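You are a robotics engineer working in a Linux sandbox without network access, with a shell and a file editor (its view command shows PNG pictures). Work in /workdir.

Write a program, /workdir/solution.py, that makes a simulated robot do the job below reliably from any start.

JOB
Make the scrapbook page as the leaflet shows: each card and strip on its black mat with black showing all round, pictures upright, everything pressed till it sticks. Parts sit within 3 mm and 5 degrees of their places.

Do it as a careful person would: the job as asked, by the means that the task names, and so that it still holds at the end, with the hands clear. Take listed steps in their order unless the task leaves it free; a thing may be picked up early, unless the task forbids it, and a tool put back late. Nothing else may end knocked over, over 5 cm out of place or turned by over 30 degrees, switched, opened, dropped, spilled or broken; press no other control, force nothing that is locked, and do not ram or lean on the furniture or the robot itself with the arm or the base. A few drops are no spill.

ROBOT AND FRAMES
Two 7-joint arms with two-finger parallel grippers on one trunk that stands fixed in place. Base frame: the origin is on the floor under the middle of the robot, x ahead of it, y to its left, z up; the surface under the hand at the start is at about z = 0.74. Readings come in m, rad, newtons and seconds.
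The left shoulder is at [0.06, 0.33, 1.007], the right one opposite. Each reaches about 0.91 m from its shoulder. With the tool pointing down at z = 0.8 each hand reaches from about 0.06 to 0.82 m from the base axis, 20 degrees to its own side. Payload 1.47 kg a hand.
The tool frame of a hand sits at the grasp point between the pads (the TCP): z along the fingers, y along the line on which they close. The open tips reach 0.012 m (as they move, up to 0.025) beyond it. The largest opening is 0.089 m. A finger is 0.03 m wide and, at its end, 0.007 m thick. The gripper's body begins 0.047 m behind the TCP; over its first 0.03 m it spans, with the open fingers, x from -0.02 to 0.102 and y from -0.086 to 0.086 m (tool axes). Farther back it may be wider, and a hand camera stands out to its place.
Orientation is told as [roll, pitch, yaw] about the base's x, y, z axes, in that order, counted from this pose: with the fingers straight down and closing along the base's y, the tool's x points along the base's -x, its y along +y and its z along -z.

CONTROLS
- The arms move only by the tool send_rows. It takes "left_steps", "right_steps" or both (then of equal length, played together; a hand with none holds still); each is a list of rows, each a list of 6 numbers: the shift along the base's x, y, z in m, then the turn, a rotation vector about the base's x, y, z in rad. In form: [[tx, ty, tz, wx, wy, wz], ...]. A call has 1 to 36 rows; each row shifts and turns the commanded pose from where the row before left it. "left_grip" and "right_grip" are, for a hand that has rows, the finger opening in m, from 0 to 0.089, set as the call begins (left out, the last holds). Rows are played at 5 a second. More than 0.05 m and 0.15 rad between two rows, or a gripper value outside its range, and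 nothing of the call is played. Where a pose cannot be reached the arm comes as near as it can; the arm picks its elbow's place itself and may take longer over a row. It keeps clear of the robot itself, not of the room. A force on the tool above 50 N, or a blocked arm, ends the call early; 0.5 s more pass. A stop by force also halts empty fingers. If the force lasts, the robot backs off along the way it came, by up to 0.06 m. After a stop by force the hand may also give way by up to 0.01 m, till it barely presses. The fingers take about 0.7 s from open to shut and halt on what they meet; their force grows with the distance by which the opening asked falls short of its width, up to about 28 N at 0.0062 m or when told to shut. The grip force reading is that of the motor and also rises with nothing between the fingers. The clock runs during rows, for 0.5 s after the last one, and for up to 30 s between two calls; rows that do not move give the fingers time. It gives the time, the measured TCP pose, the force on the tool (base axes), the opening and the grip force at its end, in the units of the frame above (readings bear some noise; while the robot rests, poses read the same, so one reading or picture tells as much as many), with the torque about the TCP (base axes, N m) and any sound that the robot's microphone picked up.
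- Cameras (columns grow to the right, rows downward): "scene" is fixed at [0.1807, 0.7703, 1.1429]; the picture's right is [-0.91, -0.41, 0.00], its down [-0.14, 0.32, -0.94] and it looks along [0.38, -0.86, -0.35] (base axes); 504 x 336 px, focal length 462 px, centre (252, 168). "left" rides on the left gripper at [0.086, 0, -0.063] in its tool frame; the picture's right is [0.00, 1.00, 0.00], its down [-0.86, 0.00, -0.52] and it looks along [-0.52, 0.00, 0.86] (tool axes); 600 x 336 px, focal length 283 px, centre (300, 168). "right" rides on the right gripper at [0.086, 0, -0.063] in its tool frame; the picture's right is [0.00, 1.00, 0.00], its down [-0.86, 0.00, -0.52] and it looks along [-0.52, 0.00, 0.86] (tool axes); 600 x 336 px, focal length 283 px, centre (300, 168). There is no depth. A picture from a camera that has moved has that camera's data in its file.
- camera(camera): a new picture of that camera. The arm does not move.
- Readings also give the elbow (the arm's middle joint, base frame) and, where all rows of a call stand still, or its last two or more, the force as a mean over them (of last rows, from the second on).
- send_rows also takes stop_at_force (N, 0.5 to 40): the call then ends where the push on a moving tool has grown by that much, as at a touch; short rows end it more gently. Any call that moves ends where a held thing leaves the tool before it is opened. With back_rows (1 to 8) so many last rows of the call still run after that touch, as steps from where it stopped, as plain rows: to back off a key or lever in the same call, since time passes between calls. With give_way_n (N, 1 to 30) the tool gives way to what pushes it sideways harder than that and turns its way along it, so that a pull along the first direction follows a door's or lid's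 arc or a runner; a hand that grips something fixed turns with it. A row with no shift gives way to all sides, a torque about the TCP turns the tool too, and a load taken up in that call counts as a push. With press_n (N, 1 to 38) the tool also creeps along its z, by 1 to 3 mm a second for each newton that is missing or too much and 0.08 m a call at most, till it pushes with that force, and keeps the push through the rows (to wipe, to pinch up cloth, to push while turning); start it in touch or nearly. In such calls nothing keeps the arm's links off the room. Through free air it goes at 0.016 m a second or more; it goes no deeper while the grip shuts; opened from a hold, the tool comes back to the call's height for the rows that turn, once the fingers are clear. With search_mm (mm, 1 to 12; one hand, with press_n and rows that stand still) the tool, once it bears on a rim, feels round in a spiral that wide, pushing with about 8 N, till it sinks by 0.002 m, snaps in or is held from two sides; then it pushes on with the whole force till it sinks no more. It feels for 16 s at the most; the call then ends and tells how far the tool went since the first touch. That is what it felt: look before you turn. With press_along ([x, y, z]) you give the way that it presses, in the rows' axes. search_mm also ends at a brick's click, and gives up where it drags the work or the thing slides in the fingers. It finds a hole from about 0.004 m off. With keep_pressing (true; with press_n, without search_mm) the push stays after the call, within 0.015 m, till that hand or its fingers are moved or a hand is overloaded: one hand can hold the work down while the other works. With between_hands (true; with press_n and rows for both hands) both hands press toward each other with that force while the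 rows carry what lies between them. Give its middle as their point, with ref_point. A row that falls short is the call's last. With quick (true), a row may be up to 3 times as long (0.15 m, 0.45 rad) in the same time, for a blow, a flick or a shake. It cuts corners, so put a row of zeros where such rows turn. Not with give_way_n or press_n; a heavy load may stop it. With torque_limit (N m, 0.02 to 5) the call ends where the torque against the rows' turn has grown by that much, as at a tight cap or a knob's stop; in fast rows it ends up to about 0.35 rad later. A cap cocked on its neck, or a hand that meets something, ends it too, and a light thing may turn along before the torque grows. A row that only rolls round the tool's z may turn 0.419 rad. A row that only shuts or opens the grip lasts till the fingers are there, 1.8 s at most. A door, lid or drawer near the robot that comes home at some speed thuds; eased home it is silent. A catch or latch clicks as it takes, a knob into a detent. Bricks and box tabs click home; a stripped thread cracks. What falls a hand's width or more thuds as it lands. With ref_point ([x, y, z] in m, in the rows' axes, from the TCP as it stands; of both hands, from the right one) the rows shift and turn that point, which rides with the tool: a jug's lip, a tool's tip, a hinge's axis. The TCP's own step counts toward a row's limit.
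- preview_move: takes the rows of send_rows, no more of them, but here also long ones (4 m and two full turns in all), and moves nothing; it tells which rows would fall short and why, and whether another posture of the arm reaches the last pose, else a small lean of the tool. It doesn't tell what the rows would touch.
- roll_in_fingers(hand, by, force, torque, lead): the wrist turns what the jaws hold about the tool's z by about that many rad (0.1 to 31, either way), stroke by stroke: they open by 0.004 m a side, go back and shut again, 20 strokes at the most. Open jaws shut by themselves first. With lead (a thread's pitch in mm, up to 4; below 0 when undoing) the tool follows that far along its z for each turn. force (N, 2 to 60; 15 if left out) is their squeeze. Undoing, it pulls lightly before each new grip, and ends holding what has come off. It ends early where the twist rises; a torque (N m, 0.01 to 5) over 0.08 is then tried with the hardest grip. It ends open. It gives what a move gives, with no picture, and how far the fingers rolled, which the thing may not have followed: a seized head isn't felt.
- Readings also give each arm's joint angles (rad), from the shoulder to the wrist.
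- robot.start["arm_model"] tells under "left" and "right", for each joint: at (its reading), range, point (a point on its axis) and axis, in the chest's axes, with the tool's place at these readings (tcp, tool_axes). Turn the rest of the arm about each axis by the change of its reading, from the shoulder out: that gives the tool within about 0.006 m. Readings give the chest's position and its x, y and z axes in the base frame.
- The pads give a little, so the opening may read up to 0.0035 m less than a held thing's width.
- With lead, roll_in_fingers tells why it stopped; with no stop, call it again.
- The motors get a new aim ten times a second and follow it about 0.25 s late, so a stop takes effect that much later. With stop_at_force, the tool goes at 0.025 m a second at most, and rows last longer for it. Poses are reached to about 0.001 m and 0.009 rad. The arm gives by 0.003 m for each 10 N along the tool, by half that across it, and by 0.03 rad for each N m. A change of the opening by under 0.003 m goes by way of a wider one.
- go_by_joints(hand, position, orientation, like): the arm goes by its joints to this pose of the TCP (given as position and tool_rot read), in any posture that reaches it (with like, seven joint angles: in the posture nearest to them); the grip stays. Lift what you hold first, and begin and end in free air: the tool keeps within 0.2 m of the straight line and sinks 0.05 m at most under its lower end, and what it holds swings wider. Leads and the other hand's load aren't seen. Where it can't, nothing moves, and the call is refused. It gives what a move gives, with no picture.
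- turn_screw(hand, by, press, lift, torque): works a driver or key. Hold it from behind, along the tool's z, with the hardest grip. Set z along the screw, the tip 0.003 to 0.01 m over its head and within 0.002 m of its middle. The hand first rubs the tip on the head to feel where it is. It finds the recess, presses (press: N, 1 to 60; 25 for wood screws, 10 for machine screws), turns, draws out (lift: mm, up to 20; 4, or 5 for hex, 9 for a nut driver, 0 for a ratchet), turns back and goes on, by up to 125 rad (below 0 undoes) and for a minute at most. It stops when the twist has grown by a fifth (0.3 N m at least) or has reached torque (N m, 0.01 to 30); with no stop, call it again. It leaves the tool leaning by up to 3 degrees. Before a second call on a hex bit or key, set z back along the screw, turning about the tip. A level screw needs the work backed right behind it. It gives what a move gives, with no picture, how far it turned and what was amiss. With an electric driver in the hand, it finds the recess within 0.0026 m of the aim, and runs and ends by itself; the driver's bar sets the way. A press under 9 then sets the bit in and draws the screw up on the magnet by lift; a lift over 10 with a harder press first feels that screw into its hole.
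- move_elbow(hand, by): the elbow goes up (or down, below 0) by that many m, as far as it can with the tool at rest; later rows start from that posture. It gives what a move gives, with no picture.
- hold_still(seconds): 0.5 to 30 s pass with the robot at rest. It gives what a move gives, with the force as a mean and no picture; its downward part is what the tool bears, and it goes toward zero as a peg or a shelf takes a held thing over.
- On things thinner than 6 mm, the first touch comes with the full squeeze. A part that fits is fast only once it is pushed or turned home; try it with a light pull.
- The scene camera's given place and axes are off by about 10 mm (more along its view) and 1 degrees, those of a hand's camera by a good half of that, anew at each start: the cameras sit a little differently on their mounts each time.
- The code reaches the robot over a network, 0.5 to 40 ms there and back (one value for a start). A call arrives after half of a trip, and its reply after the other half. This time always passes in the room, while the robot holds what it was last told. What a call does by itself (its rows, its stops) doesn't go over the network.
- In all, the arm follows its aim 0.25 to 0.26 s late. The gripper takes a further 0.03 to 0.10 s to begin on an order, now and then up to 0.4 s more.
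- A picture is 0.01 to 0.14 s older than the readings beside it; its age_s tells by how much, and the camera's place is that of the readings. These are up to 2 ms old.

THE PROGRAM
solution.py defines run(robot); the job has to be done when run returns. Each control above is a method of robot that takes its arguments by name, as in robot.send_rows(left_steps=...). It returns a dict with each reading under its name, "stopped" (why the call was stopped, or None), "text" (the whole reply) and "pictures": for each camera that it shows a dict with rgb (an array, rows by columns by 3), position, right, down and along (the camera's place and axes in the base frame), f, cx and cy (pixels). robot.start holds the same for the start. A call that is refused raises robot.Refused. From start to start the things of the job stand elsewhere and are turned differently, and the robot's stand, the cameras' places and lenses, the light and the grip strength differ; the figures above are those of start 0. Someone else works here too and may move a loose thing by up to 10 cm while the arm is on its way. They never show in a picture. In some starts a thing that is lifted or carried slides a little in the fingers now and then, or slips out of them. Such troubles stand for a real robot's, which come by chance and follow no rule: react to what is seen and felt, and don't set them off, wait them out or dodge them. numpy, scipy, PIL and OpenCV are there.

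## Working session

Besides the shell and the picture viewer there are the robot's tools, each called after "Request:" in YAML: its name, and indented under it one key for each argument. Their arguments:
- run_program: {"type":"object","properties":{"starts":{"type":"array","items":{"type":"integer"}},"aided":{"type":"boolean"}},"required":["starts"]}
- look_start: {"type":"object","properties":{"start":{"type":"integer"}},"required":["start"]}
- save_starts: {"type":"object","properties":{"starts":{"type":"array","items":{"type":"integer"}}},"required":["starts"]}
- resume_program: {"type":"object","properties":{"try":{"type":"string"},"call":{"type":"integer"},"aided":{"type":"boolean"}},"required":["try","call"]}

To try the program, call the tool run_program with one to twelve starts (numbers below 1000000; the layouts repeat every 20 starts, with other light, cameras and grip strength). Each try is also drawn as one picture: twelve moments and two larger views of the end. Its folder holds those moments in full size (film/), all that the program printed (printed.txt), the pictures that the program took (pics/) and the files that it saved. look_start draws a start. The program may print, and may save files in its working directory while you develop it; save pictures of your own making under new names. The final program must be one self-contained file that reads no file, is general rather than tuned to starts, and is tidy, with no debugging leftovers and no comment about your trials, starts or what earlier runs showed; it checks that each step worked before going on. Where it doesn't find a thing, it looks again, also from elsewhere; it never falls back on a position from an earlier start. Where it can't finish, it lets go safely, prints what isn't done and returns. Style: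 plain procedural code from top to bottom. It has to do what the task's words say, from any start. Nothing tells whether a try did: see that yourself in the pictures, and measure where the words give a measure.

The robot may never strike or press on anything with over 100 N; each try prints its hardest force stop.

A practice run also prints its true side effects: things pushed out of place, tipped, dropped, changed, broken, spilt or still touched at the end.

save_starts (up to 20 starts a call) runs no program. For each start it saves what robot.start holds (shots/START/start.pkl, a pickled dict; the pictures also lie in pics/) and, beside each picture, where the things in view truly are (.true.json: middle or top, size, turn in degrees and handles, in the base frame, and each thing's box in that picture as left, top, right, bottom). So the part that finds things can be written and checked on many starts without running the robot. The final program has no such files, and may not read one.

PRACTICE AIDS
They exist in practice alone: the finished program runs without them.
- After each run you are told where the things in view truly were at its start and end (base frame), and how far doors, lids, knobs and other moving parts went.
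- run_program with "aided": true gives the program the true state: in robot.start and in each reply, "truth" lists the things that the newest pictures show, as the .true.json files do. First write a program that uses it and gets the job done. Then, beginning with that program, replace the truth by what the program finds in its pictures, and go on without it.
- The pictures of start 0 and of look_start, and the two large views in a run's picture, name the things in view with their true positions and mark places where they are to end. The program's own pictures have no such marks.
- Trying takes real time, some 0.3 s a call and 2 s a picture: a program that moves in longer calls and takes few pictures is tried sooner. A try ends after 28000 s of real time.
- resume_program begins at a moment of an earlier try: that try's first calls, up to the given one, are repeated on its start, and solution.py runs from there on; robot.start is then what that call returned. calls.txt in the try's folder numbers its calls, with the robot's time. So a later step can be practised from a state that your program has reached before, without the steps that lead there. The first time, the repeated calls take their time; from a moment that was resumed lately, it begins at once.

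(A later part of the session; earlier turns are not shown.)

View /workdir/v/a.png

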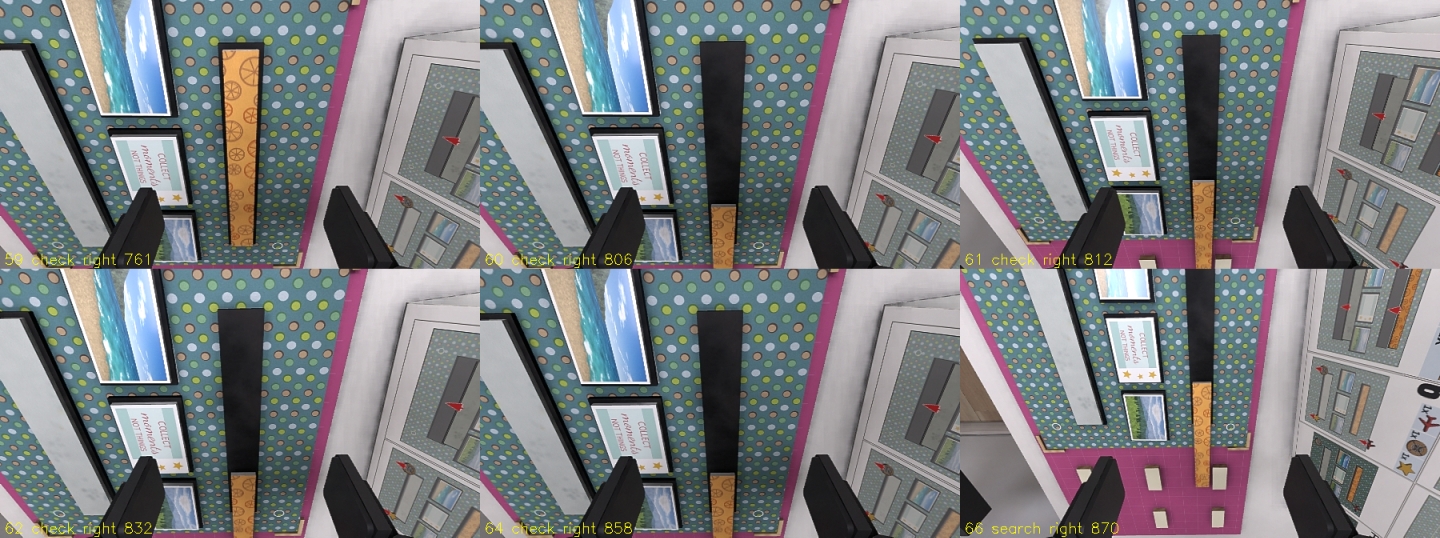

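```bash
cd /workdir && cat build.sh && wc -l src/*.py && cat src/a_head.py src/b_kit.py src/c_geometry.py
```

```text
cd /workdir; cat src/[a-h]_*.py > final.py; if [ "$1" = final ]; then cp final.py solution.py; else cat final.py dev.py $1 > solution.py; fi; python3 -c "import solution"; wc -l final.py
   62 src/a_head.py
   42 src/b_kit.py
  167 src/c_geometry.py
  110 src/d_page.py
  130 src/e_parts.py
  142 src/f_arms.py
  121 src/g_plan.py
  393 src/h_job.py
 1167 total
"""Make the scrapbook page of the leaflet.

The program finds the page, calibrates both hand cameras on it, and then takes the parts in the leaflet's order:
find, pick, measure over the place, set down, check, press, check again.

A pose is [x, y, z, roll, pitch, yaw] in the base frame.  On the page, u points to the top of the page and v to its
left.  A part's own axes are u and v as it lies on the finished page, with z = 0 at its underside.
"""
from itertools import product
from types import SimpleNamespace

import cv2
import numpy as np
from scipy import ndimage
from scipy.optimize import least_squares
from scipy.spatial.transform import Rotation

QUARTER = np.pi / 2


class GiveUp(Exception):
    """The job cannot be taken further."""


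# ---------------------------------------------------------------- the robot (metres, newtons)

SIDE = {'left': 1, 'right': -1}
OTHER = {'left': 'right', 'right': 'left'}
SHOULDER = (0.06, 0.33)
REACH = 0.712
WRIST_OVER_TCP = 0.247
WIDEST = 0.089
CORNER_TILT = 0.5       # how far the hand leans to reach into a gap with the corners of its fingers
FINGER_GAP = 0.003      # between each open finger and the part
FULL_BITE = 0.0065      # how far below a part's top edge the tips should grip
SQUEEZE = 0.008         # how much less than a part's width the fingers are told
TOUCH_SINK = 0.0003     # how far the tips give at a light touch
CARRY_CLEARANCE = 0.014
LOOK_HEIGHT = 0.12
PRESS_FORCE = 15
STILL = np.zeros(6)
UP = np.array([0, 0, 1.0, 0, 0, 0])
# How far a part's pose may differ from a guess, in each of its six numbers.
PLACED = (0.005, 0.005, 0.0007, 0.004, 0.004, 0.05)
LYING = (0.005, 0.005, 0.004, 0.004, 0.004, 0.05)
TILTED = (0.01, 0.01, 0.008, 0.2, 0.2, 0.1)
HELD = (0.005, 0.005, 0.001, 0.03, 0.03, 0.05)

# ---------------------------------------------------------------- the kit and the leaflet (metres)

PAGE_SIZE = 0.305
BOARD_SIZE = (0.33, 0.80)
PAGE_OVER_TABLE = 0.008
BOARD_UNDER_PAGE = 0.002
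RISER_OVER_PAGE = 0.006
TABLE_Z = 0.74
# The white guide boxes printed on the page: u, v, width, length.
GUIDES = [(0.086, 0, 0.028, 0.209), (-0.070, 0, 0.040, 0.209)] + [(0.010, v, 0.056, 0.081) for v in (0.094, 0, -0.094)]
FENCE = np.array([(153, 153), (153, 126), (159, 126), (159, 159), (126, 159), (126, 153)]) / 1000
RESTING_PLACES = [(-0.070, 0), (-0.122, 0), (-0.132, 0.04), (-0.132, -0.04)]
MAP_HALF = 600


def box(width, length):
    return np.array([[1, 1], [-1, 1], [-1, -1], [1, -1]]) * [width / 2, length / 2]


def ring(radii):
    angles = 2 * np.pi * np.arange(len(radii)) / len(radii)
    return np.c_[np.cos(angles), np.sin(angles)] * np.array(radii)[:, None]


HALF_PLANE = np.array([(1.8, -17), (2.6, -4.8), (19.3, 5.8), (19.3, 8.3), (2.3, 1.6), (1.9, 14.3), (8, 18.3),
                       (8, 20.3)])
AEROPLANE = np.vstack([(0, -20.5), HALF_PLANE, (0, 19), HALF_PLANE[::-1] * [-1, 1]]) / 1000

# Patches of a card that tell which it is and which way up (u, v, half sizes), and their colours on each card.
CARD_PROBES = [(0.016, 0, 0.005, 0.03), (-0.018, 0, 0.004, 0.03), (0.0145, -0.0305, 0.002, 0.002),
               (-0.0145, -0.0305, 0.002, 0.002)]
CARD_COLOURS = {'beach print': [-0.25, 0.21, 0.08, -0.19, -0.26, 0.23, -0.33, -0.04],
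                'motto card': [-0.05, -0.06, -0.09, -0.07, 0.11, -0.24, 0.11, -0.24],
                'hills print': [-0.05, 0.06, -0.15, -0.55, -0.07, 0.08, -0.16, -0.27]}


def kit():
    """The parts in the leaflet's order."""
    def part(name, look, outline, place, period, base=0.0, thickness=0.004, first_turn=0.0):
        return SimpleNamespace(name=name, look=look, outline=outline, place=np.array(place), period=period, base=base,
                               thickness=thickness, first_turn=first_turn, pose=None, misses=[],
                               seen=False, done=False, brushed=False)
    half, whole = np.pi, 2 * np.pi
    return [part('left mat', 'black', box(0.058, 0.083), (0.010, 0.094), half),
            part('middle mat', 'black', box(0.058, 0.083), (0.010, 0), half),
            part('right mat', 'black', box(0.058, 0.083), (0.010, -0.094), half),
            part('broad black strip', 'black', box(0.042, 0.211), (-0.070, 0), half, first_turn=QUARTER),
            part('thin black strip', 'black', box(0.030, 0.211), (0.086, 0), half, first_turn=QUARTER),
            part('beach print', 'card', box(0.051, 0.076), (0.010, 0.094), whole, 0.004),
            part('motto card', 'card', box(0.051, 0.076), (0.010, 0), whole, 0.004),
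            part('hills print', 'card', box(0.051, 0.076), (0.010, -0.094), whole, 0.004),
            part('grey band', 'grey', box(0.035, 0.204), (-0.070, 0), half, 0.004, first_turn=QUARTER),
            part('orange strip', 'orange', box(0.023, 0.204), (0.086, 0), half, 0.004, first_turn=QUARTER),
            part('aeroplane', 'red', AEROPLANE, (0.127, -0.1146), whole, thickness=0.005),
            part('compass', 'tan', ring([0.018] * 20), (-0.124, 0.110), QUARTER),
            part('star', 'gold', ring([0.020, 0.010] * 5), (-0.124, -0.110), whole / 5, thickness=0.005)]

# ---------------------------------------------------------------- geometry

def wrap(angle, period=2 * np.pi):
    return (angle + period / 2) % period - period / 2


def axes_of(pose):
    return Rotation.from_euler('xyz', pose[3:]).as_matrix()


def to_world(pose, points):
    return points @ axes_of(pose).T + pose[:3]


def compose(outer, inner):
    """The pose in the base frame of what has the pose `inner` in the frame `outer`."""
    return np.r_[to_world(outer, inner[:3]), Rotation.from_matrix(axes_of(outer) @ axes_of(inner)).as_euler('xyz')]


def relative(outer, pose):
    """The same pose, told in the frame `outer`."""
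    back = axes_of(outer).T
    return np.r_[back @ (pose[:3] - outer[:3]), Rotation.from_matrix(back @ axes_of(pose)).as_euler('xyz')]


def level(x, y, z, yaw=0.0):
    return np.array([x, y, z, 0, 0, yaw], float)


def over(pose, height):
    """The level pose at this height above or below a pose."""
    return level(pose[0], pose[1], height, pose[5])


def flat(points, z=0.0):
    """Points of a plane, given their height."""
    return np.concatenate([points, np.broadcast_to(z, points.shape[:-1])[..., None]], -1)


def pieces(outline, length):
    """Cut an anticlockwise outline into pieces: their middles, half vectors along them and outward normals."""
    middles, halves = [], []
    for a, b in zip(outline, np.roll(outline, -1, 0)):
        count = max(1, round(np.linalg.norm(b - a) / length))
        middles += [a + (b - a) * (k + 0.5) / count for k in range(count)]
        halves += [(b - a) / count / 2] * count
    halves = np.array(halves)
    normals = halves[:, ::-1] * [1, -1] / np.linalg.norm(halves, axis=1, keepdims=True)
    return flat(np.array(middles)), flat(halves), flat(normals)


def grid(half_u, half_v, step):
    """Points of a level patch, laid out as a picture whose rows run along u and whose columns run along v."""
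    u, v = (step * np.arange(-round(half / step), round(half / step) + 1) for half in (half_u, half_v))
    return flat(np.stack(np.meshgrid(u, v, indexing='ij'), -1))


# ---------------------------------------------------------------- cameras

def tip_depth(opening):
    """How far the finger tips reach beyond the TCP; they swing on links."""
    return np.sqrt(0.055 ** 2 - (opening / 2 - 0.009) ** 2) - 0.0296


def make_view(picture, mount):
    """A picture with its camera, corrected by the mount's error (shift, turn, lens), and the fingers masked out."""
    axes = Rotation.from_matrix(np.stack([picture['right'], picture['down'], picture['along']], 1)).as_matrix()
    view = SimpleNamespace(rgb=picture['rgb'], origin=picture['position'] + axes @ mount[:3],
                           axes=axes @ Rotation.from_rotvec(mount[3:6]).as_matrix(),
                           focus=picture['f'] * (1 + mount[6]), centre=np.array([picture['cx'], picture['cy']]) - 0.5,
                           clear=np.ones(picture['rgb'].shape[:2], np.float32), maps={})
    opening = picture['opening']
    for side in (1, -1):
        corners = np.array([[x, side * (opening / 2 + y), z - tip_depth(opening)]
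                            for z, thickness in ((-0.0005, 0.009), (0.055, 0.033))
                            for x in (-0.0165, 0.0165) for y in (-0.0005, thickness)])
        pixels = project(view, to_world(picture['tool'], corners))
        cv2.fillConvexPoly(view.clear, cv2.convexHull(np.int32(pixels.round())), 0)
    return view


def project(view, points):
    seen = (points - view.origin) @ view.axes
    return view.centre + view.focus * seen[..., :2] / np.maximum(seen[..., 2:], 1e-3)


def sample(view, image, points):
    """The image's values at points of the room, and whether each point is in clear view."""
    pixels = np.clip(project(view, points), -9, 9999).astype(np.float32).reshape(-1, points.shape[-2], 2)
    values = cv2.remap(image, pixels, None, cv2.INTER_LINEAR, borderMode=cv2.BORDER_REPLICATE)
    clear = cv2.remap(view.clear, pixels, None, cv2.INTER_LINEAR) > 0.99
    return values.reshape(points.shape[:-1] + image.shape[2:]), clear.reshape(points.shape[:-1])


def colour_map(view, look):
    """A map that is high on things of this look."""
    if look not in view.maps:
        red, green, blue = np.moveaxis(view.rgb.astype(np.float32), -1, 0)
        if look == 'page':
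            view.maps[look] = 100 * np.log((green + 12) / (red + 12))
        elif look == 'black':
            soft = cv2.GaussianBlur(view.rgb.astype(np.float32), (0, 0), 0.7)
            view.maps[look] = -soft.max(-1) - 80 * np.ptp(soft, axis=-1) / (soft.max(-1) + 10)
        elif look in ('card', 'grey', 'line'):
            view.maps[look] = np.minimum(np.minimum(red, green), blue)
        elif look == 'red':
            view.maps[look] = np.maximum(red - 1.5 * np.maximum(green, blue), 0)
        else:
            view.maps[look] = np.minimum(red, 1.4 * green) - 0.6 * blue
    return view.maps[look]


def peak_offset(before, at, after):
    return 0.5 * (before - after) / np.minimum(before - 2 * at + after, -1e-9)


def find_edges(view, look, pose, outline_pieces, reach, thickness=0.0):
    """Look across each piece of an outline for its edge (or line); a side face in view has two edges.

    Gives the marks found (model points, their pixels, the pixel directions in which they count, their normals)
    and the normals of all pieces in view.
    """
    middles, halves, normals = outline_pieces
    eye = relative(pose, level(*view.origin))[:3]
    facing = ((eye - middles) * normals).sum(1) > 0
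    step = 0.5 * np.median(np.linalg.norm(middles - eye, axis=1)) / view.focus
    across = step * np.arange(-int(reach / step) - 4, int(reach / step) + 5)
    along = np.linspace(-0.8, 0.8, 7)
    points = (middles[:, None, None] + along[:, None, None] * halves[:, None, None]
              + across[:, None] * normals[:, None, None])
    lower = facing * {'black': 1.0, 'red': 0.0, 'orange': 0.0}.get(look, 0.45)
    profiles, visible = 0, True
    for height, share in ((thickness, 1 - lower), (0, lower)):
        values, clear = sample(view, colour_map(view, look), to_world(pose, points + [0, 0, height]))
        profiles = profiles + share[:, None] * np.percentile(values, 70 if look == 'black' else 30, axis=1)
        visible = visible & clear.all((1, 2))
    if look == 'line':
        strength = -15 * ndimage.gaussian_filter1d(profiles, 2.5, order=2)[:, 3:-3]
    else:
        strength = -4.5 * ndimage.gaussian_filter1d(profiles, 1.8, order=1)[:, 3:-3]
    inner = strength[:, 1:-1]
    peaks = (inner >= strength[:, :-2]) & (inner > strength[:, 2:]) & (inner > 6)
    rank = peaks * inner / (10 - profiles[:, 4:-4] if look == 'black' else 1)
    peaks &= rank >= (0.35 if look == 'black' else 1.0) * rank.max(1, keepdims=True)
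    rows = np.flatnonzero(visible & peaks.any(1))
    first = peaks[rows].argmax(1) + 1
    offsets = across[first + 3] + step * peak_offset(*(strength[rows, first + k] for k in (-1, 0, 1)))
    models = middles[rows] + np.outer(lower[rows] < 1, [0, 0, thickness])
    found = models + offsets[:, None] * normals[rows]
    pixels = project(view, to_world(pose, found))
    tangents = project(view, to_world(pose, found + 0.1 * halves[rows])) - pixels
    directions = tangents[:, ::-1] * [1, -1] / np.linalg.norm(tangents, axis=1, keepdims=True)
    return np.c_[models, pixels, directions, normals[rows, :2]], normals[visible, :2]


def misfit(view, pose, marks):
    """How many pixels each mark lies from where the pose puts it."""
    return ((project(view, to_world(pose, marks[:, :3])) - marks[:, 3:5]) * marks[:, 5:7]).sum(1)


def robust_fit(residuals, start, expected, spread, scale):
    """Fit numbers to marks, passing over marks more than `scale` pixels out; each is known beforehand to `spread`."""
    def costs(change):
        errors = residuals(expected + change * spread) / scale
        return np.r_[np.sign(errors) * np.sqrt(np.log1p(errors ** 2)), change]
    return expected + spread * least_squares(costs, (start - expected) / spread, xtol=1e-4, ftol=1e-4).x
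```

```bash
cd /workdir && cat src/f_arms.py src/g_plan.py
```

```text
# ---------------------------------------------------------------- moving the arms (poses in the page's frame)

def tool(job, hand):
    reading = np.r_[job.reading[hand + '_position'], job.reading[hand + '_tool_rot']]
    return relative(job.hands[hand].page, reading)


def behind(tips, opening):
    """The TCP's pose that puts the middle between the finger tips at this pose."""
    return compose(tips, level(0, 0, tip_depth(opening)))


def stretch(job, hand, pose):
    """For an arm reaching to a pose: its length to the wrist, its bearing and the angle of its last joint."""
    x, y, _, _, _, yaw = compose(job.hands[hand].page, compose(pose, UP * WRIST_OVER_TCP))
    ahead, aside = x - SHOULDER[0], SHOULDER[1] - SIDE[hand] * y
    bearing = np.arctan2(aside, ahead)
    return np.hypot(ahead, aside), bearing, wrap(SIDE[hand] * yaw + bearing - np.pi)


def parking(job, hand):
    """Where an idle hand waits: beyond the left end of the board, or over its right end, next to the wall."""
    page = job.hands[hand].page
    return relative(page, level(0.28, 0.56 if hand == 'left' else page[1] - 0.41, 1.06, SIDE[hand] * QUARTER))


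def reachable(job, hand, pose):
    """Whether the arm gets there, clear of the other hand, of the work and of the leaflet behind it."""
    length, _, wrist = stretch(job, hand, pose)
    body = to_world(pose, flat(box(0.122, 0.172) - [0.041, 0], 0.047))
    clear = (body[:, 2] > 0.025) & (body[:, 0] < 0.185 + 0.45 * body[:, 2])
    room = np.linalg.norm(pose[:2] - parking(job, OTHER[hand])[:2])
    return 0.15 < length < REACH and abs(wrist) < 2.95 and clear.all() and room > 0.2


def send(job, hand, rows, opening=None, **options):
    """Play rows given in the base frame; tells why they stopped early, if they did."""
    options[hand + '_steps'] = np.array(rows, float).tolist()
    if opening is not None:
        options[hand + '_grip'] = float(np.clip(opening, 0, WIDEST))
    job.reading = job.robot.send_rows(**options)
    return job.reading['stopped']


def glide(job, hand, goal, step=0.04, opening=None, **options):
    """Go straight to a pose, turning the way that the wrist allows.  False if the move was stopped."""
    start = tool(job, hand)
    _, bearing, wrist = np.subtract(stretch(job, hand, goal), stretch(job, hand, start))
    start, goal = (compose(job.hands[hand].page, pose) for pose in (start, goal))
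    change = np.r_[goal[:5] - start[:5], SIDE[hand] * (wrist - bearing)]
    count = int(max(np.linalg.norm(change[:3]) / step, np.linalg.norm(change[3:]) / 0.12)) + 1
    turns = Rotation.from_euler('xyz', start[3:] + np.outer(np.linspace(0, 1, count + 1), change[3:]))
    rows = np.c_[np.tile(change[:3] / count, (count, 1)), (turns[1:] * turns[:-1].inv()).as_rotvec()]
    return not any(send(job, hand, rows[first:first + 36], opening, **options) for first in range(0, count, 36))


def settle(job, hand, goal, lever):
    """Correct the small lag of the arm, for a thing that reaches `lever` from the tool.  False at a touch."""
    for _ in range(6):
        error = relative(goal, tool(job, hand))
        if np.linalg.norm(error[:2]) + lever * abs(error[5]) < 0.0006 and abs(error[2]) < 0.0007:
            break
        if not glide(job, hand, goal, 0.002, stop_at_force=3):
            return False
    return True


def rise(job, hand, height):
    """Lift the tool straight up, gently at first, until the TCP is this high over the page."""
    missing = height - tool(job, hand)[2]
    if missing > 0.002:
        steps = np.diff(np.minimum(np.r_[0, 0.003, 0.008, np.arange(0.02, missing + 0.03, 0.03)], missing))
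        send(job, hand, np.outer(steps, [0, 0, 1, 0, 0, 0]))


def joint_pose(model, joints):
    """The tool's place (from the chest) and axes at these joint angles."""
    place, axes = np.array(model['tcp']), np.array(model['tool_axes']).T
    for angle, at, axis, point in list(zip(joints, model['at'], model['axis'], model['point']))[::-1]:
        turn = Rotation.from_rotvec(np.array(axis) * (angle - at)).as_matrix()
        place, axes = point + turn @ (place - point), turn @ axes
    return place, axes


def travel(job, hand, goal):
    """Go high over the work to a level pose, with the elbow upright."""
    rise(job, hand, 0.11)
    _, bearing, wrist = stretch(job, hand, goal)
    pose = compose(job.hands[hand].page, goal)

    def misses(angles):
        place, axes = joint_pose(job.robot.start['arm_model'][hand], np.insert(angles, 2, 0))
        turn = Rotation.from_matrix(axes @ (axes_of(pose) * [-1, 1, -1]).T).as_rotvec()
        return np.r_[place + job.reading['chest position'] - pose[:3], 0.2 * turn]
    posture = np.insert(least_squares(misses, [bearing, 0.3, 1.8, 0, 1, wrist]).x, 2, 0)
    try:
        job.reading = job.robot.go_by_joints(hand=hand, position=pose[:3].tolist(), orientation=pose[3:].tolist(),
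                                             like=posture.tolist())
    except job.robot.Refused:
        pass
    if np.linalg.norm(tool(job, hand)[:3] - goal[:3]) > 0.005:
        glide(job, hand, goal)


def park(job, hand):
    if not job.hands[hand].parked:
        travel(job, hand, parking(job, hand))
        job.hands[hand].parked = True


def come_over(job, hand, goal, opening):
    """Bring an empty hand to a high pose, after the other has made room.  False if it does not get there."""
    park(job, OTHER[hand])
    job.hands[hand].parked = False
    travel(job, hand, goal)
    send(job, hand, [STILL] * 3, opening)
    return np.linalg.norm(tool(job, hand)[:3] - goal[:3]) < 0.01


def touch_down(job, hand, spot, slack):
    """Set the shut finger tips on a surface that is known within `slack`.  False if they meet nothing there."""
    goal = behind(spot, 0)
    if not glide(job, hand, goal + UP * slack, 0.005, stop_at_force=3):
        return False
    glide(job, hand, goal - UP * slack, 0.001, stop_at_force=2)
    return bool(job.reading['stopped'])


def push(job, hand, spread=0):
    """Press with the tips where they touch, and then spread them if asked.  False if nothing bore the push."""
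    # A loaded arm gives outward, so the push slants toward the shoulder.
    length, bearing, _ = stretch(job, hand, tool(job, hand))
    slant = 0.7 - 0.58 * length
    way = [-np.sin(slant) * np.cos(bearing), np.sin(slant) * np.sin(bearing) * SIDE[hand], -np.cos(slant)]
    send(job, hand, [STILL] * 12, press_n=PRESS_FORCE * np.cos(slant), press_along=way)
    borne = job.reading[hand + '_ft_force'][2] > 0.7 * PRESS_FORCE
    if spread:
        send(job, hand, [STILL] * 5, spread)
    # A stop by force takes the load off without dragging the tips sideways.
    send(job, hand, [-0.001 * UP] * 5, stop_at_force=2)
    return borne

# ---------------------------------------------------------------- choosing a grip

def riser_under(part):
    """The top of the block on which a part waits at the start."""
    size = np.ptp(part.outline, axis=0) * ([0.45, 0.7] if len(part.outline) == 4 else 0.42)
    return to_world(over(part.pose, RISER_OVER_PAGE), flat(box(*size)))


def height_map(job, without):
    """The heights of the board, the page, its corner fences, the risers and the parts, in millimetre cells."""
    heights = np.full((2 * MAP_HALF,) * 2, -PAGE_OVER_TABLE, np.float32)
    tops = [flat(box(*BOARD_SIZE), -BOARD_UNDER_PAGE), flat(box(PAGE_SIZE, PAGE_SIZE))]
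    tops += [flat(FENCE * corner, RISER_OVER_PAGE) for corner in box(2, 2)] + job.risers
    tops += [to_world(part.pose, flat(part.outline, part.thickness)) for part in job.parts
             if part is not without and part.seen]
    for top in sorted(tops, key=lambda top: top[:, 2].max()):
        cv2.fillPoly(heights, [np.int32(top[:, 1::-1] * 1000 + MAP_HALF + 0.5)], float(top[:, 2].max()))
    return heights


def height_at(heights, points):
    cells = np.clip(np.int32(points[..., :2] * 1000 + MAP_HALF + 0.5), 0, len(heights) - 1)
    return heights[cells[..., 0], cells[..., 1]]


def finger_soles(tips, width):
    """Points of the soles and front edges of the finger tips, as they open and shut on a part of this width."""
    aside = width / 2 + np.linspace(0.001, FINGER_GAP + 0.008, 6)
    profile = [(x, 0) for x in np.linspace(-0.016, 0.016, 17)] + [(0.016, z) for z in (0.004, 0.008, 0.012)]
    return to_world(tips, np.array([(x, y, z) for x, z in profile for y in np.r_[aside, -aside]]))


def headroom(heights, tips, width):
    """How high the finger tips are over what lies where they open and shut."""
    soles = finger_soles(tips, width)
    return (soles[..., 2] - height_at(heights, soles)).min()


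def holds(part):
    """Ways to hold a part: upright or leaning with it, by the whole tips or by their corners.

    Each has the pose between the finger tips in the part's frame, the width there, and how awkward it is.
    """
    size = np.ptp(part.outline, axis=0)
    # Shifts along the gripped edges and their awkwardness.  A strip is held so that the camera sees one end.
    shifts = {0: 0}
    if size.max() > 0.1:
        shifts = {-0.035: 0, -0.06: 2, 0: 4, 0.04: 5, -0.09: 7}
    elif len(part.outline) == 4:
        shifts = {0: 0, -0.016: 2, 0.016: 2, -0.026: 4, 0.026: 4}
    step = {'tan': np.pi / 6, 'gold': np.pi / 5}.get(part.look, QUARTER)
    for turn in QUARTER + np.arange(0, 2 * np.pi - 0.01, step):
        along, across = to_world(level(0, 0, 0, -turn), flat(part.outline))[:, :2].T
        width, middle = np.ptp(across), (across.max() + across.min()) / 2
        if width > WIDEST - 2 * FINGER_GAP + 1e-4:
            continue
        touching = along[np.abs(across - middle) > width / 2 - 0.0005]
        for shift, leans, cornered in product(shifts, (1, 0.5, 0), (False, True)):
            pose = compose(level(0, 0, 0, turn), level((touching.max() + touching.min()) / 2 + shift, middle, 0))
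            yield SimpleNamespace(pose=pose, width=width, leans=leans, cornered=cornered,
                                  awkward=shifts[shift] + 100 * (width - size.min()) + 7 * cornered)


def grip_at(part, pose, hold, heights):
    """Where the tips go for a hold, the way out from there, and how far below the part's top edge they are."""
    frame = compose(pose, hold.pose)
    edges = to_world(frame, np.array([[0, side * hold.width / 2, part.thickness] for side in (1, -1)]))
    frame[3:5] *= hold.leans
    out = np.r_[axes_of(frame)[:, 2], 0, 0, 0]
    # A small part is flicked aside when it is let go from tips that reach below it.
    bite = FULL_BITE if len(part.outline) == 4 else part.thickness
    frame = frame + out * (((edges - frame[:3]) @ out[:3]).min() - bite)
    if hold.cornered:
        frame = compose(compose(frame, np.array([0.002, 0, 0, 0, CORNER_TILT, 0])), level(-0.015, 0, 0))
    blocked = max(0, -headroom(heights, frame, hold.width))
    tips = frame + out * blocked
    grounded = finger_soles(tips, hold.width)[:, 2].min() < 0.001
    return SimpleNamespace(tips=tips, out=out, bite=bite - blocked, blocked=blocked, grounded=grounded)


def plan_move(job, part, start, goal, heights):
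    """The best way for one hand to take a part from one pose to another, or None."""
    best = None
    for number, hold in enumerate(holds(part)):
        if hold.leans and np.abs(start[3:5]).max() < 0.04:
            continue
        grip = grip_at(part, start, hold, heights)
        release = compose(goal, relative(start, grip.tips))
        drop = max(0, -headroom(heights, release, hold.width))
        poses = [behind(tips, hold.width) for tips in (grip.tips, release)] + [over(grip.tips, LOOK_HEIGHT)]
        for hand in SIDE:
            if grip.bite < 0.001 or not all(reachable(job, hand, pose) for pose in poses):
                continue
            lengths, _, wrists = np.transpose([stretch(job, hand, pose) for pose in poses])
            cost = (hold.awkward + 1000 * (2 * drop + 2 * grip.blocked + 4 * max(0, 0.0035 - grip.bite))
                    + 10 * lengths.max() + 0.3 * np.abs(wrists).max() + 0.5 * np.ptp(wrists)
                    + 4 * part.misses.count(number))
            if best is None or cost < best.cost:
                best = SimpleNamespace(cost=cost, hand=hand, hold=hold, width=hold.width, number=number, goal=goal,
                                       tips=grip.tips)
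    return best


def plan_carry(job, part, goal):
    """A plan straight to the goal or, failing a good one, to a bare spot of the page from which there is one."""
    heights = height_map(job, part)
    best = plan_move(job, part, part.pose, goal, heights)
    if best is not None and best.cost < 22:
        return best
    face = flat(part.outline * np.linspace(0, 1.1, 12)[:, None, None])
    for (u, v), yaw in product(RESTING_PLACES, QUARTER * np.arange(4)):
        rest = level(u, v, 0, yaw)
        if height_at(heights, to_world(rest, face)).max() > 0:
            continue
        first = plan_move(job, part, part.pose, rest, heights)
        second = first and plan_move(job, part, rest, goal, heights)
        if second:
            first.cost += second.cost - 8
            best = first if best is None or first.cost < best.cost else best
    return best
```

```bash
cd /workdir && cat src/h_job.py
```

```text
# ---------------------------------------------------------------- getting to know the scene

def photo(job, hand, picture=None):
    """A hand camera's picture, taken once the arm has come to rest, with the pose and opening of its fingers."""
    if picture is None:
        job.reading = job.robot.hold_still(seconds=0.6)
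        picture = job.robot.camera(camera=hand)['pictures'][hand]
    return dict(picture, tool=np.r_[job.reading[hand + '_position'], job.reading[hand + '_tool_rot']],
                opening=job.reading[hand + '_width'])


def look(job, hand, track=False, masked=True):
    """A new view in the page's frame.  With `track` it first updates the page's pose; None if the page is not there."""
    arm = job.hands[hand]
    picture = photo(job, hand)
    view = make_view(picture, arm.mount)
    page = track_page(view, arm.page, arm.mosaic) if track else arm.page
    if page is None:
        return None
    arm.page = over(page, arm.page[2])
    if not masked:
        view.clear[:] = 1
    view.origin, view.axes = (view.origin - page[:3]) @ axes_of(page), axes_of(page).T @ view.axes
    return view


def find_page(job):
    """Find the page roughly: in the first pictures, or else from other places."""
    views = [make_view(photo(job, hand, job.reading['pictures'][hand]), np.zeros(7)) for hand in SIDE]
    page = spot_page(views, TABLE_Z + PAGE_OVER_TABLE)
    for hand, u in (('left', -0.05), ('right', -0.05), ('left', 0.05), ('right', 0.05)):
        if page is None:
            come_over(job, hand, level(u, 0, 0.3, SIDE[hand] * QUARTER), WIDEST)
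            views.append(make_view(photo(job, hand), np.zeros(7)))
            page = spot_page(views, TABLE_Z + PAGE_OVER_TABLE)
    for arm in job.hands.values():
        arm.page = arm.page if page is None else page
    return page is not None


def learn_page(job, hand):
    """Calibrate a hand's camera on the bare page, whose height the finger tips feel."""
    arm, side = job.hands[hand], SIDE[hand]
    for higher in (0, 0.02, 0.04):
        pictures = []
        for u, v, z, turns in ((0, -0.04, 0.18, 1), (0.03, 0, 0.16, 2), (-0.01, 0.05, 0.15, 3), (-0.03, 0.03, 0.10, 1)):
            come_over(job, hand, level(u, side * v, z + higher, side * turns * QUARTER), WIDEST)
            pictures.append(photo(job, hand))
        glide(job, hand, level(u, side * v, 0.06, side * QUARTER), opening=0)
        if not touch_down(job, hand, level(u, side * v, 0, side * QUARTER), 0.012):
            continue
        arm.page = compose(arm.page, level(0, 0, tool(job, hand)[2] - tip_depth(0) + TOUCH_SINK))
        rise(job, hand, 0.06)
        arm.mount, arm.page, good = calibrate(pictures, arm.page)
        if good:
            arm.mosaic = learn_mosaic([make_view(picture, arm.mount) for picture in pictures], arm.page)
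            return True
    return False


def refind_page(job, hand):
    """Find the page again from high over it, in case the board has been moved."""
    arm = job.hands[hand]
    rise(job, hand, 0.11)
    for v, z in ((0, 0.18), (0.06, 0.26), (-0.06, 0.26)):
        glide(job, hand, level(-0.02, v, z, SIDE[hand] * QUARTER))
        view = make_view(photo(job, hand), arm.mount)
        page = track_page(view, arm.page, arm.mosaic)
        rough = spot_page([view], arm.page[2]) if page is None else None
        if rough is not None:
            rough = register_page(view, rough, np.array([0.02, 0.02, 0.001, 1e-5, 1e-5, 0.05]))
            page = track_page(view, rough, arm.mosaic)
        if page is not None:
            moves = {name: relative(arm.page, other.page) for name, other in job.hands.items()}
            for name, other in job.hands.items():
                other.page = over(compose(page, moves[name]), other.page[2])
            return True
    return False


def vantage(job, spot, height, yaws):
    """A hand and a pose from which its camera has this spot in clear view, or None."""
    for back in (0, 0.05, 0.1):
        for yaw in yaws:
            for hand in sorted(SIDE, key=lambda hand: stretch(job, hand, level(*spot[:2], 0))[0]):
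                pose = compose(level(spot[0] - back, spot[1], height, yaw), level(0.01, 0, 0))
                if reachable(job, hand, pose):
                    return hand, pose
    return None


def search(job, wanted):
    """Look for parts that are not accounted for: round the first one's last place, then all over the board."""
    spots = [wanted[0].pose[:2]] * 2 if wanted[0].pose is not None else []
    spots += [(0, v) for v in (0.28, -0.28, 0.28, -0.28, 0.1, -0.1, 0.45, -0.42)]
    spots += [(-0.17, v) for v in (0.25, 0, -0.25)]
    for number, spot in enumerate(spots):
        outward = QUARTER if spot[1] > 0 else -QUARTER
        repeats = sum(np.array_equal(spot, other) for other in spots[:number])
        choice = vantage(job, spot, 0.19, [outward, -outward, np.pi][repeats:])
        if all(part.seen for part in wanted) or choice is None:
            continue
        come_over(job, *choice, WIDEST)
        view = look(job, choice[0])
        for part in wanted:
            if not part.seen:
                near = level(*spot, RISER_OVER_PAGE - 0.002, part.first_turn if part.pose is None else part.pose[5])
                spreads = (LYING, TILTED) if len(wanted) == 1 else (LYING,)
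                pose = locate(part, [apart(view, part, job.parts)], near, 0.17, np.pi, spreads)
                if pose is not None:
                    part.pose, part.seen = pose, True
    return all(part.seen for part in wanted)


# ---------------------------------------------------------------- handling one part

def radius(part):
    return np.linalg.norm(part.outline, axis=1).max()


def backing(job, part):
    """The black mat or strip on which a part belongs, or None."""
    return next((other for other in job.parts if other.base < part.base and (other.place == part.place).all()), None)


def aim(job, part):
    """Where to lay a part: its place or, on a backing, halfway to where that really lies."""
    place, under = level(*part.place, part.base), backing(job, part)
    if under is not None:
        place[:2], place[5] = (place[:2] + under.pose[:2]) / 2, wrap(under.pose[5], np.pi) / 2
    return place


def misplacement(job, part):
    """How far a part's worst corner lies from its place or from the middle of its backing."""
    if abs(part.pose[2] - part.base) > 0.003 or np.abs(part.pose[3:5]).max() > 0.04:
        return np.inf
    corners = flat(box(*np.maximum(np.ptp(part.outline, axis=0), 0.05)))
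    places, under = [level(*part.place, part.base)], backing(job, part)
    if under is not None:
        places.append(level(*under.pose[:2], part.base, wrap(under.pose[5], np.pi)))
    return max(np.linalg.norm(to_world(over(part.pose, part.base), corners) - to_world(place, corners), axis=1).max()
               for place in places)


def holding(job, plan):
    return abs(job.reading[plan.hand + '_width'] - plan.width) < 0.004


def note_brushed(job, part, tips, width):
    """Mark the finished parts that a stray part or the fingers taking it may loosen, to press them again."""
    points = np.vstack([finger_soles(tips, width), to_world(part.pose, outline_pieces(part)[0])])
    for other in job.parts:
        if other.done and (other.place != part.place).any():
            outline = np.float32(to_world(other.pose, flat(other.outline))[:, :2] * 1000)
            if max(cv2.pointPolygonTest(outline, (x, y), True) for x, y, _ in points * 1000) > -2:
                for layer in job.parts:
                    layer.brushed |= layer.done and (layer.place == other.place).all()


def straddle(job, part, plan, grip):
    """Let the open fingers down on both sides of a part.  False if they do not get there."""
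    hand, opening = plan.hand, plan.width + 2 * FINGER_GAP
    ready, goal = behind(grip.tips + grip.out * (grip.bite + 0.004), opening), behind(grip.tips, plan.width)
    glide(job, hand, ready + UP * 0.008, opening=opening)
    settle(job, hand, ready, radius(part) / 3)
    if np.linalg.norm(tool(job, hand)[:2] - ready[:2]) > FINGER_GAP:
        return False
    for enough in (0.0008, 0.002):
        glide(job, hand, goal - grip.out * 0.002 * grip.grounded, 0.001, stop_at_force=2)
        if (tool(job, hand) - goal) @ grip.out < enough:
            return True
    return False


def inspect(job, part, hand):
    """Measure a loose part under the hand from two heights.  True if it lies otherwise than was thought."""
    views = [look(job, hand)]
    glide(job, hand, over(tool(job, hand), max(height_map(job, part).max(), part.pose[2] + 0.015) + 0.04))
    views.append(look(job, hand))
    pose = locate(part, [apart(view, part, job.parts) for view in views], part.pose, 0.02, 0.2, (LYING, TILTED))
    part.seen = pose is not None
    if pose is None:
        return True
    change, part.pose = relative(part.pose, pose), pose
    return (np.abs(change) > [0.008, 0.008, 0.005, 0.08, 0.08, 0.1]).any()


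def pick(job, part, plan):
    """Take a part, if a close look finds it as planned.  Gives its pose in the tool's frame, or None."""
    hand = plan.hand
    arrived = come_over(job, hand, over(plan.tips, LOOK_HEIGHT), WIDEST)
    if arrived and inspect(job, part, hand) and part.seen:
        return None
    part.misses.append(plan.number)
    if not arrived or not part.seen:
        return None
    pose, heights = part.pose, height_map(job, part)
    grip = grip_at(part, pose, plan.hold, heights)
    note_brushed(job, part, grip.tips, plan.width)
    if not straddle(job, part, plan, grip):
        return None
    send(job, hand, [STILL] * 4, plan.width - SQUEEZE)
    held = relative(tool(job, hand), pose)
    held[1] = relative(plan.hold.pose, np.zeros(6))[1]
    if holding(job, plan):
        lowest = to_world(pose, flat(part.outline))[:, 2].min()
        rise(job, hand, tool(job, hand)[2] - lowest + heights.max() + CARRY_CLEARANCE)
    part.seen = False
    return held if holding(job, plan) else None


def release_pose(plan, held, heights):
    """The tool's pose at which a held part is let go: just over its goal, with the tips clear of what lies there."""
    pose = compose(plan.goal, relative(held, np.zeros(6)))
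    tips = compose(pose, -UP * tip_depth(plan.width))
    return pose + UP * (0.001 + max(0, -headroom(heights, tips, plan.width)))


def carry(job, part, plan, held, heights):
    """Bring a held part close over its goal.  Gives the view from there, or None if it or the page is gone."""
    above = release_pose(plan, held, heights)
    glide(job, plan.hand, above + UP * (heights.max() + CARRY_CLEARANCE - plan.goal[2]))
    if holding(job, plan):
        glide(job, plan.hand, above + UP * 0.004, 0.005, stop_at_force=3)
    return look(job, plan.hand, track=True, masked=part.look == 'black') if holding(job, plan) else None


def lay(job, part, plan, held):
    """Carry a held part to its goal, measure it there against the page and let it down.  False if it was lost."""
    hand, heights = plan.hand, height_map(job, part)
    view = carry(job, part, plan, held, heights)
    if view is None and holding(job, plan):
        refind_page(job, hand)
        view = carry(job, part, plan, held, heights)
    here = tool(job, hand)
    pose = view and locate(part, [view], compose(here, held), 0.015, 0.25, (HELD,), 0.4)
    held = held if pose is None else relative(here, pose)
    if holding(job, plan):
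        release = release_pose(plan, held, heights)
        settle(job, hand, release + UP * 0.003, radius(part))
        glide(job, hand, release, 0.001, stop_at_force=2)
        settle(job, hand, release, radius(part))
    part.pose = compose(tool(job, hand), held)
    if holding(job, plan):
        part.pose[2:5], part.misses = plan.goal[2:5], []
    return holding(job, plan)


def let_go(job, hand):
    send(job, hand, [STILL] * 3, job.reading[hand + '_width'] + 2 * FINGER_GAP)
    rise(job, hand, 0.06)


def check(job, part, hand, stance):
    """Measure a part that should lie flat on the page."""
    part.seen = False
    for height in (0.085, 0.12):
        if not part.seen:
            glide(job, hand, over(stance, height), opening=WIDEST)
            view = look(job, hand, track=True)
            pose = view and locate(part, [view], part.pose, 0.015, 0.2, (PLACED,))
            if pose is not None:
                part.pose, part.seen = pose, True


def stand_over(job, part):
    """Bring a hand over a part at its place.  Gives the hand, its pose for looking and the spots to press."""
    long = radius(part) > 0.1
    for hand in sorted(SIDE, key=lambda hand: job.hands[hand].parked):
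        turns = sorted([QUARTER, -QUARTER], key=lambda turn: abs(wrap(turn - tool(job, hand)[5])))
        for turn in turns + ([] if long else [0, np.pi]):
            spots = [compose(over(part.pose, part.base), level(0, v, part.thickness, turn))
                     for v in ([0, 0.07, -0.07, 0] if long else [0])]
            stance = compose(spots[0], level(-0.035 * long, 0, 0))
            if all(reachable(job, hand, behind(spot, 0)) for spot in spots):
                if job.hands[hand].parked or abs(wrap(turn - tool(job, hand)[5])) > 0.5:
                    come_over(job, hand, over(stance, 0.11), WIDEST)
                return hand, stance, spots
    raise GiveUp(f'no hand reaches the {part.name}')


def press_spot(job, hand, spot, spread=0):
    """Press on a spot with the shut fingers, and then spread them there if asked.  False if it bore no push."""
    glide(job, hand, behind(spot, 0) + UP * 0.02, opening=0)
    send(job, hand, [STILL] * 3)
    touching = touch_down(job, hand, spot, 0.004) and abs(tool(job, hand)[2] - behind(spot, 0)[2]) < 0.0025
    pressed = (touching or spread > 0) and push(job, hand, spread)
    rise(job, hand, spot[2] + 0.045)
    return pressed


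def press(job, part):
    """Press a part down, a strip along its length, and measure it again.  False if that has to be repeated."""
    hand, stance, spots = stand_over(job, part)
    before = part.pose
    pressed = all(press_spot(job, hand, spot) for spot in spots)
    check(job, part, hand, stance)
    for spread in (0.012, 0.024):
        if not part.seen:
            # It may cling to a finger tip: put it back, and rub the tips off it.
            press_spot(job, hand, spots[-1], spread)
            check(job, part, hand, stance)
            pressed = False
    return pressed and np.linalg.norm(part.pose[:2] - before[:2]) < 0.0008


def take_handiest_mat(job, part):
    """The small mats are alike: give this place the one that is easiest to bring."""
    mats = [other for other in job.parts if other.name.endswith(' mat') and other.seen and not other.done]

    def cost(mat):
        plan = plan_move(job, mat, mat.pose, aim(job, part), height_map(job, mat))
        return np.inf if plan is None else plan.cost
    if any(mat is part for mat in mats):
        best = min(mats, key=cost)
        part.pose, best.pose = best.pose, part.pose


def mount_part(job, part, allowed):
    """Bring a part to its place and press it, however often it has to be found and laid again."""
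    part.done = False
    for attempt in range(16):
        if not part.seen and not search(job, [part]):
            raise GiveUp(f'the {part.name} is nowhere to be seen')
        limit = max(allowed, min(allowed + 0.0001 * attempt, 0.0024))
        if misplacement(job, part) < limit:
            if press(job, part) and misplacement(job, part) < limit + 0.0003:
                part.pose, part.done, part.brushed = over(part.pose, part.base), True, False
                return
            continue
        plan = plan_carry(job, part, aim(job, part))
        if plan is None:
            choice = vantage(job, part.pose, LOOK_HEIGHT, (QUARTER, -QUARTER, np.pi))
            if choice is None or attempt > 8:
                raise GiveUp(f'no hand can take the {part.name} to its place')
            come_over(job, *choice, WIDEST)
            inspect(job, part, choice[0])
            continue
        held = pick(job, part, plan)
        arrived = held is not None and lay(job, part, plan, held)
        let_go(job, plan.hand)
        if arrived:
            check(job, part, plan.hand, tool(job, plan.hand))
        if not part.seen:
            refind_page(job, plan.hand)
    raise GiveUp(f'the {part.name} will not stay in its place')


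# ---------------------------------------------------------------- the job

def look_over(job, parts):
    """Check finished parts again.  Pressing a card or band also presses the black part under it."""
    for part in parts:
        if not any(other.done and backing(job, other) is part for other in job.parts):
            check(job, part, *stand_over(job, part)[:2])
            if part.brushed or not part.seen or misplacement(job, part) > 0.003:
                mount_part(job, part, 0.0026)


def make_page(job):
    if not find_page(job) or not all(learn_page(job, hand) for hand in SIDE):
        raise GiveUp('the page cannot be made out')
    search(job, job.parts)
    job.risers = [riser_under(part) for part in job.parts if part.seen]
    for part in job.parts:
        take_handiest_mat(job, part)
        mount_part(job, part, 0.002)
        look_over(job, [other for other in job.parts if other.brushed])
    look_over(job, job.parts)


def clear_hands(job):
    """Set down whatever is still held, and take both hands away from the page."""
    for hand in sorted(SIDE, key=lambda hand: job.hands[hand].parked):
        if job.reading[hand + '_width'] > 0.01 and job.reading[hand + '_finger_force'] > 5:
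            glide(job, hand, over(tool(job, hand), 0), 0.003, stop_at_force=3)
            let_go(job, hand)
        park(job, hand)


def run(robot):
    hands = {hand: SimpleNamespace(page=level(0.48, 0, TABLE_Z + PAGE_OVER_TABLE), mount=np.zeros(7), mosaic=None,
                                   parked=False) for hand in SIDE}
    job = SimpleNamespace(robot=robot, reading=robot.start, hands=hands, parts=kit(), risers=[])
    try:
        make_page(job)
    except (GiveUp, robot.Refused, ValueError) as trouble:
        print('Stopped:', trouble)
    clear_hands(job)
    missing = [part.name for part in job.parts if not part.done]
    print('Not done: ' + ', '.join(missing) if missing else 'The page is finished.')
```

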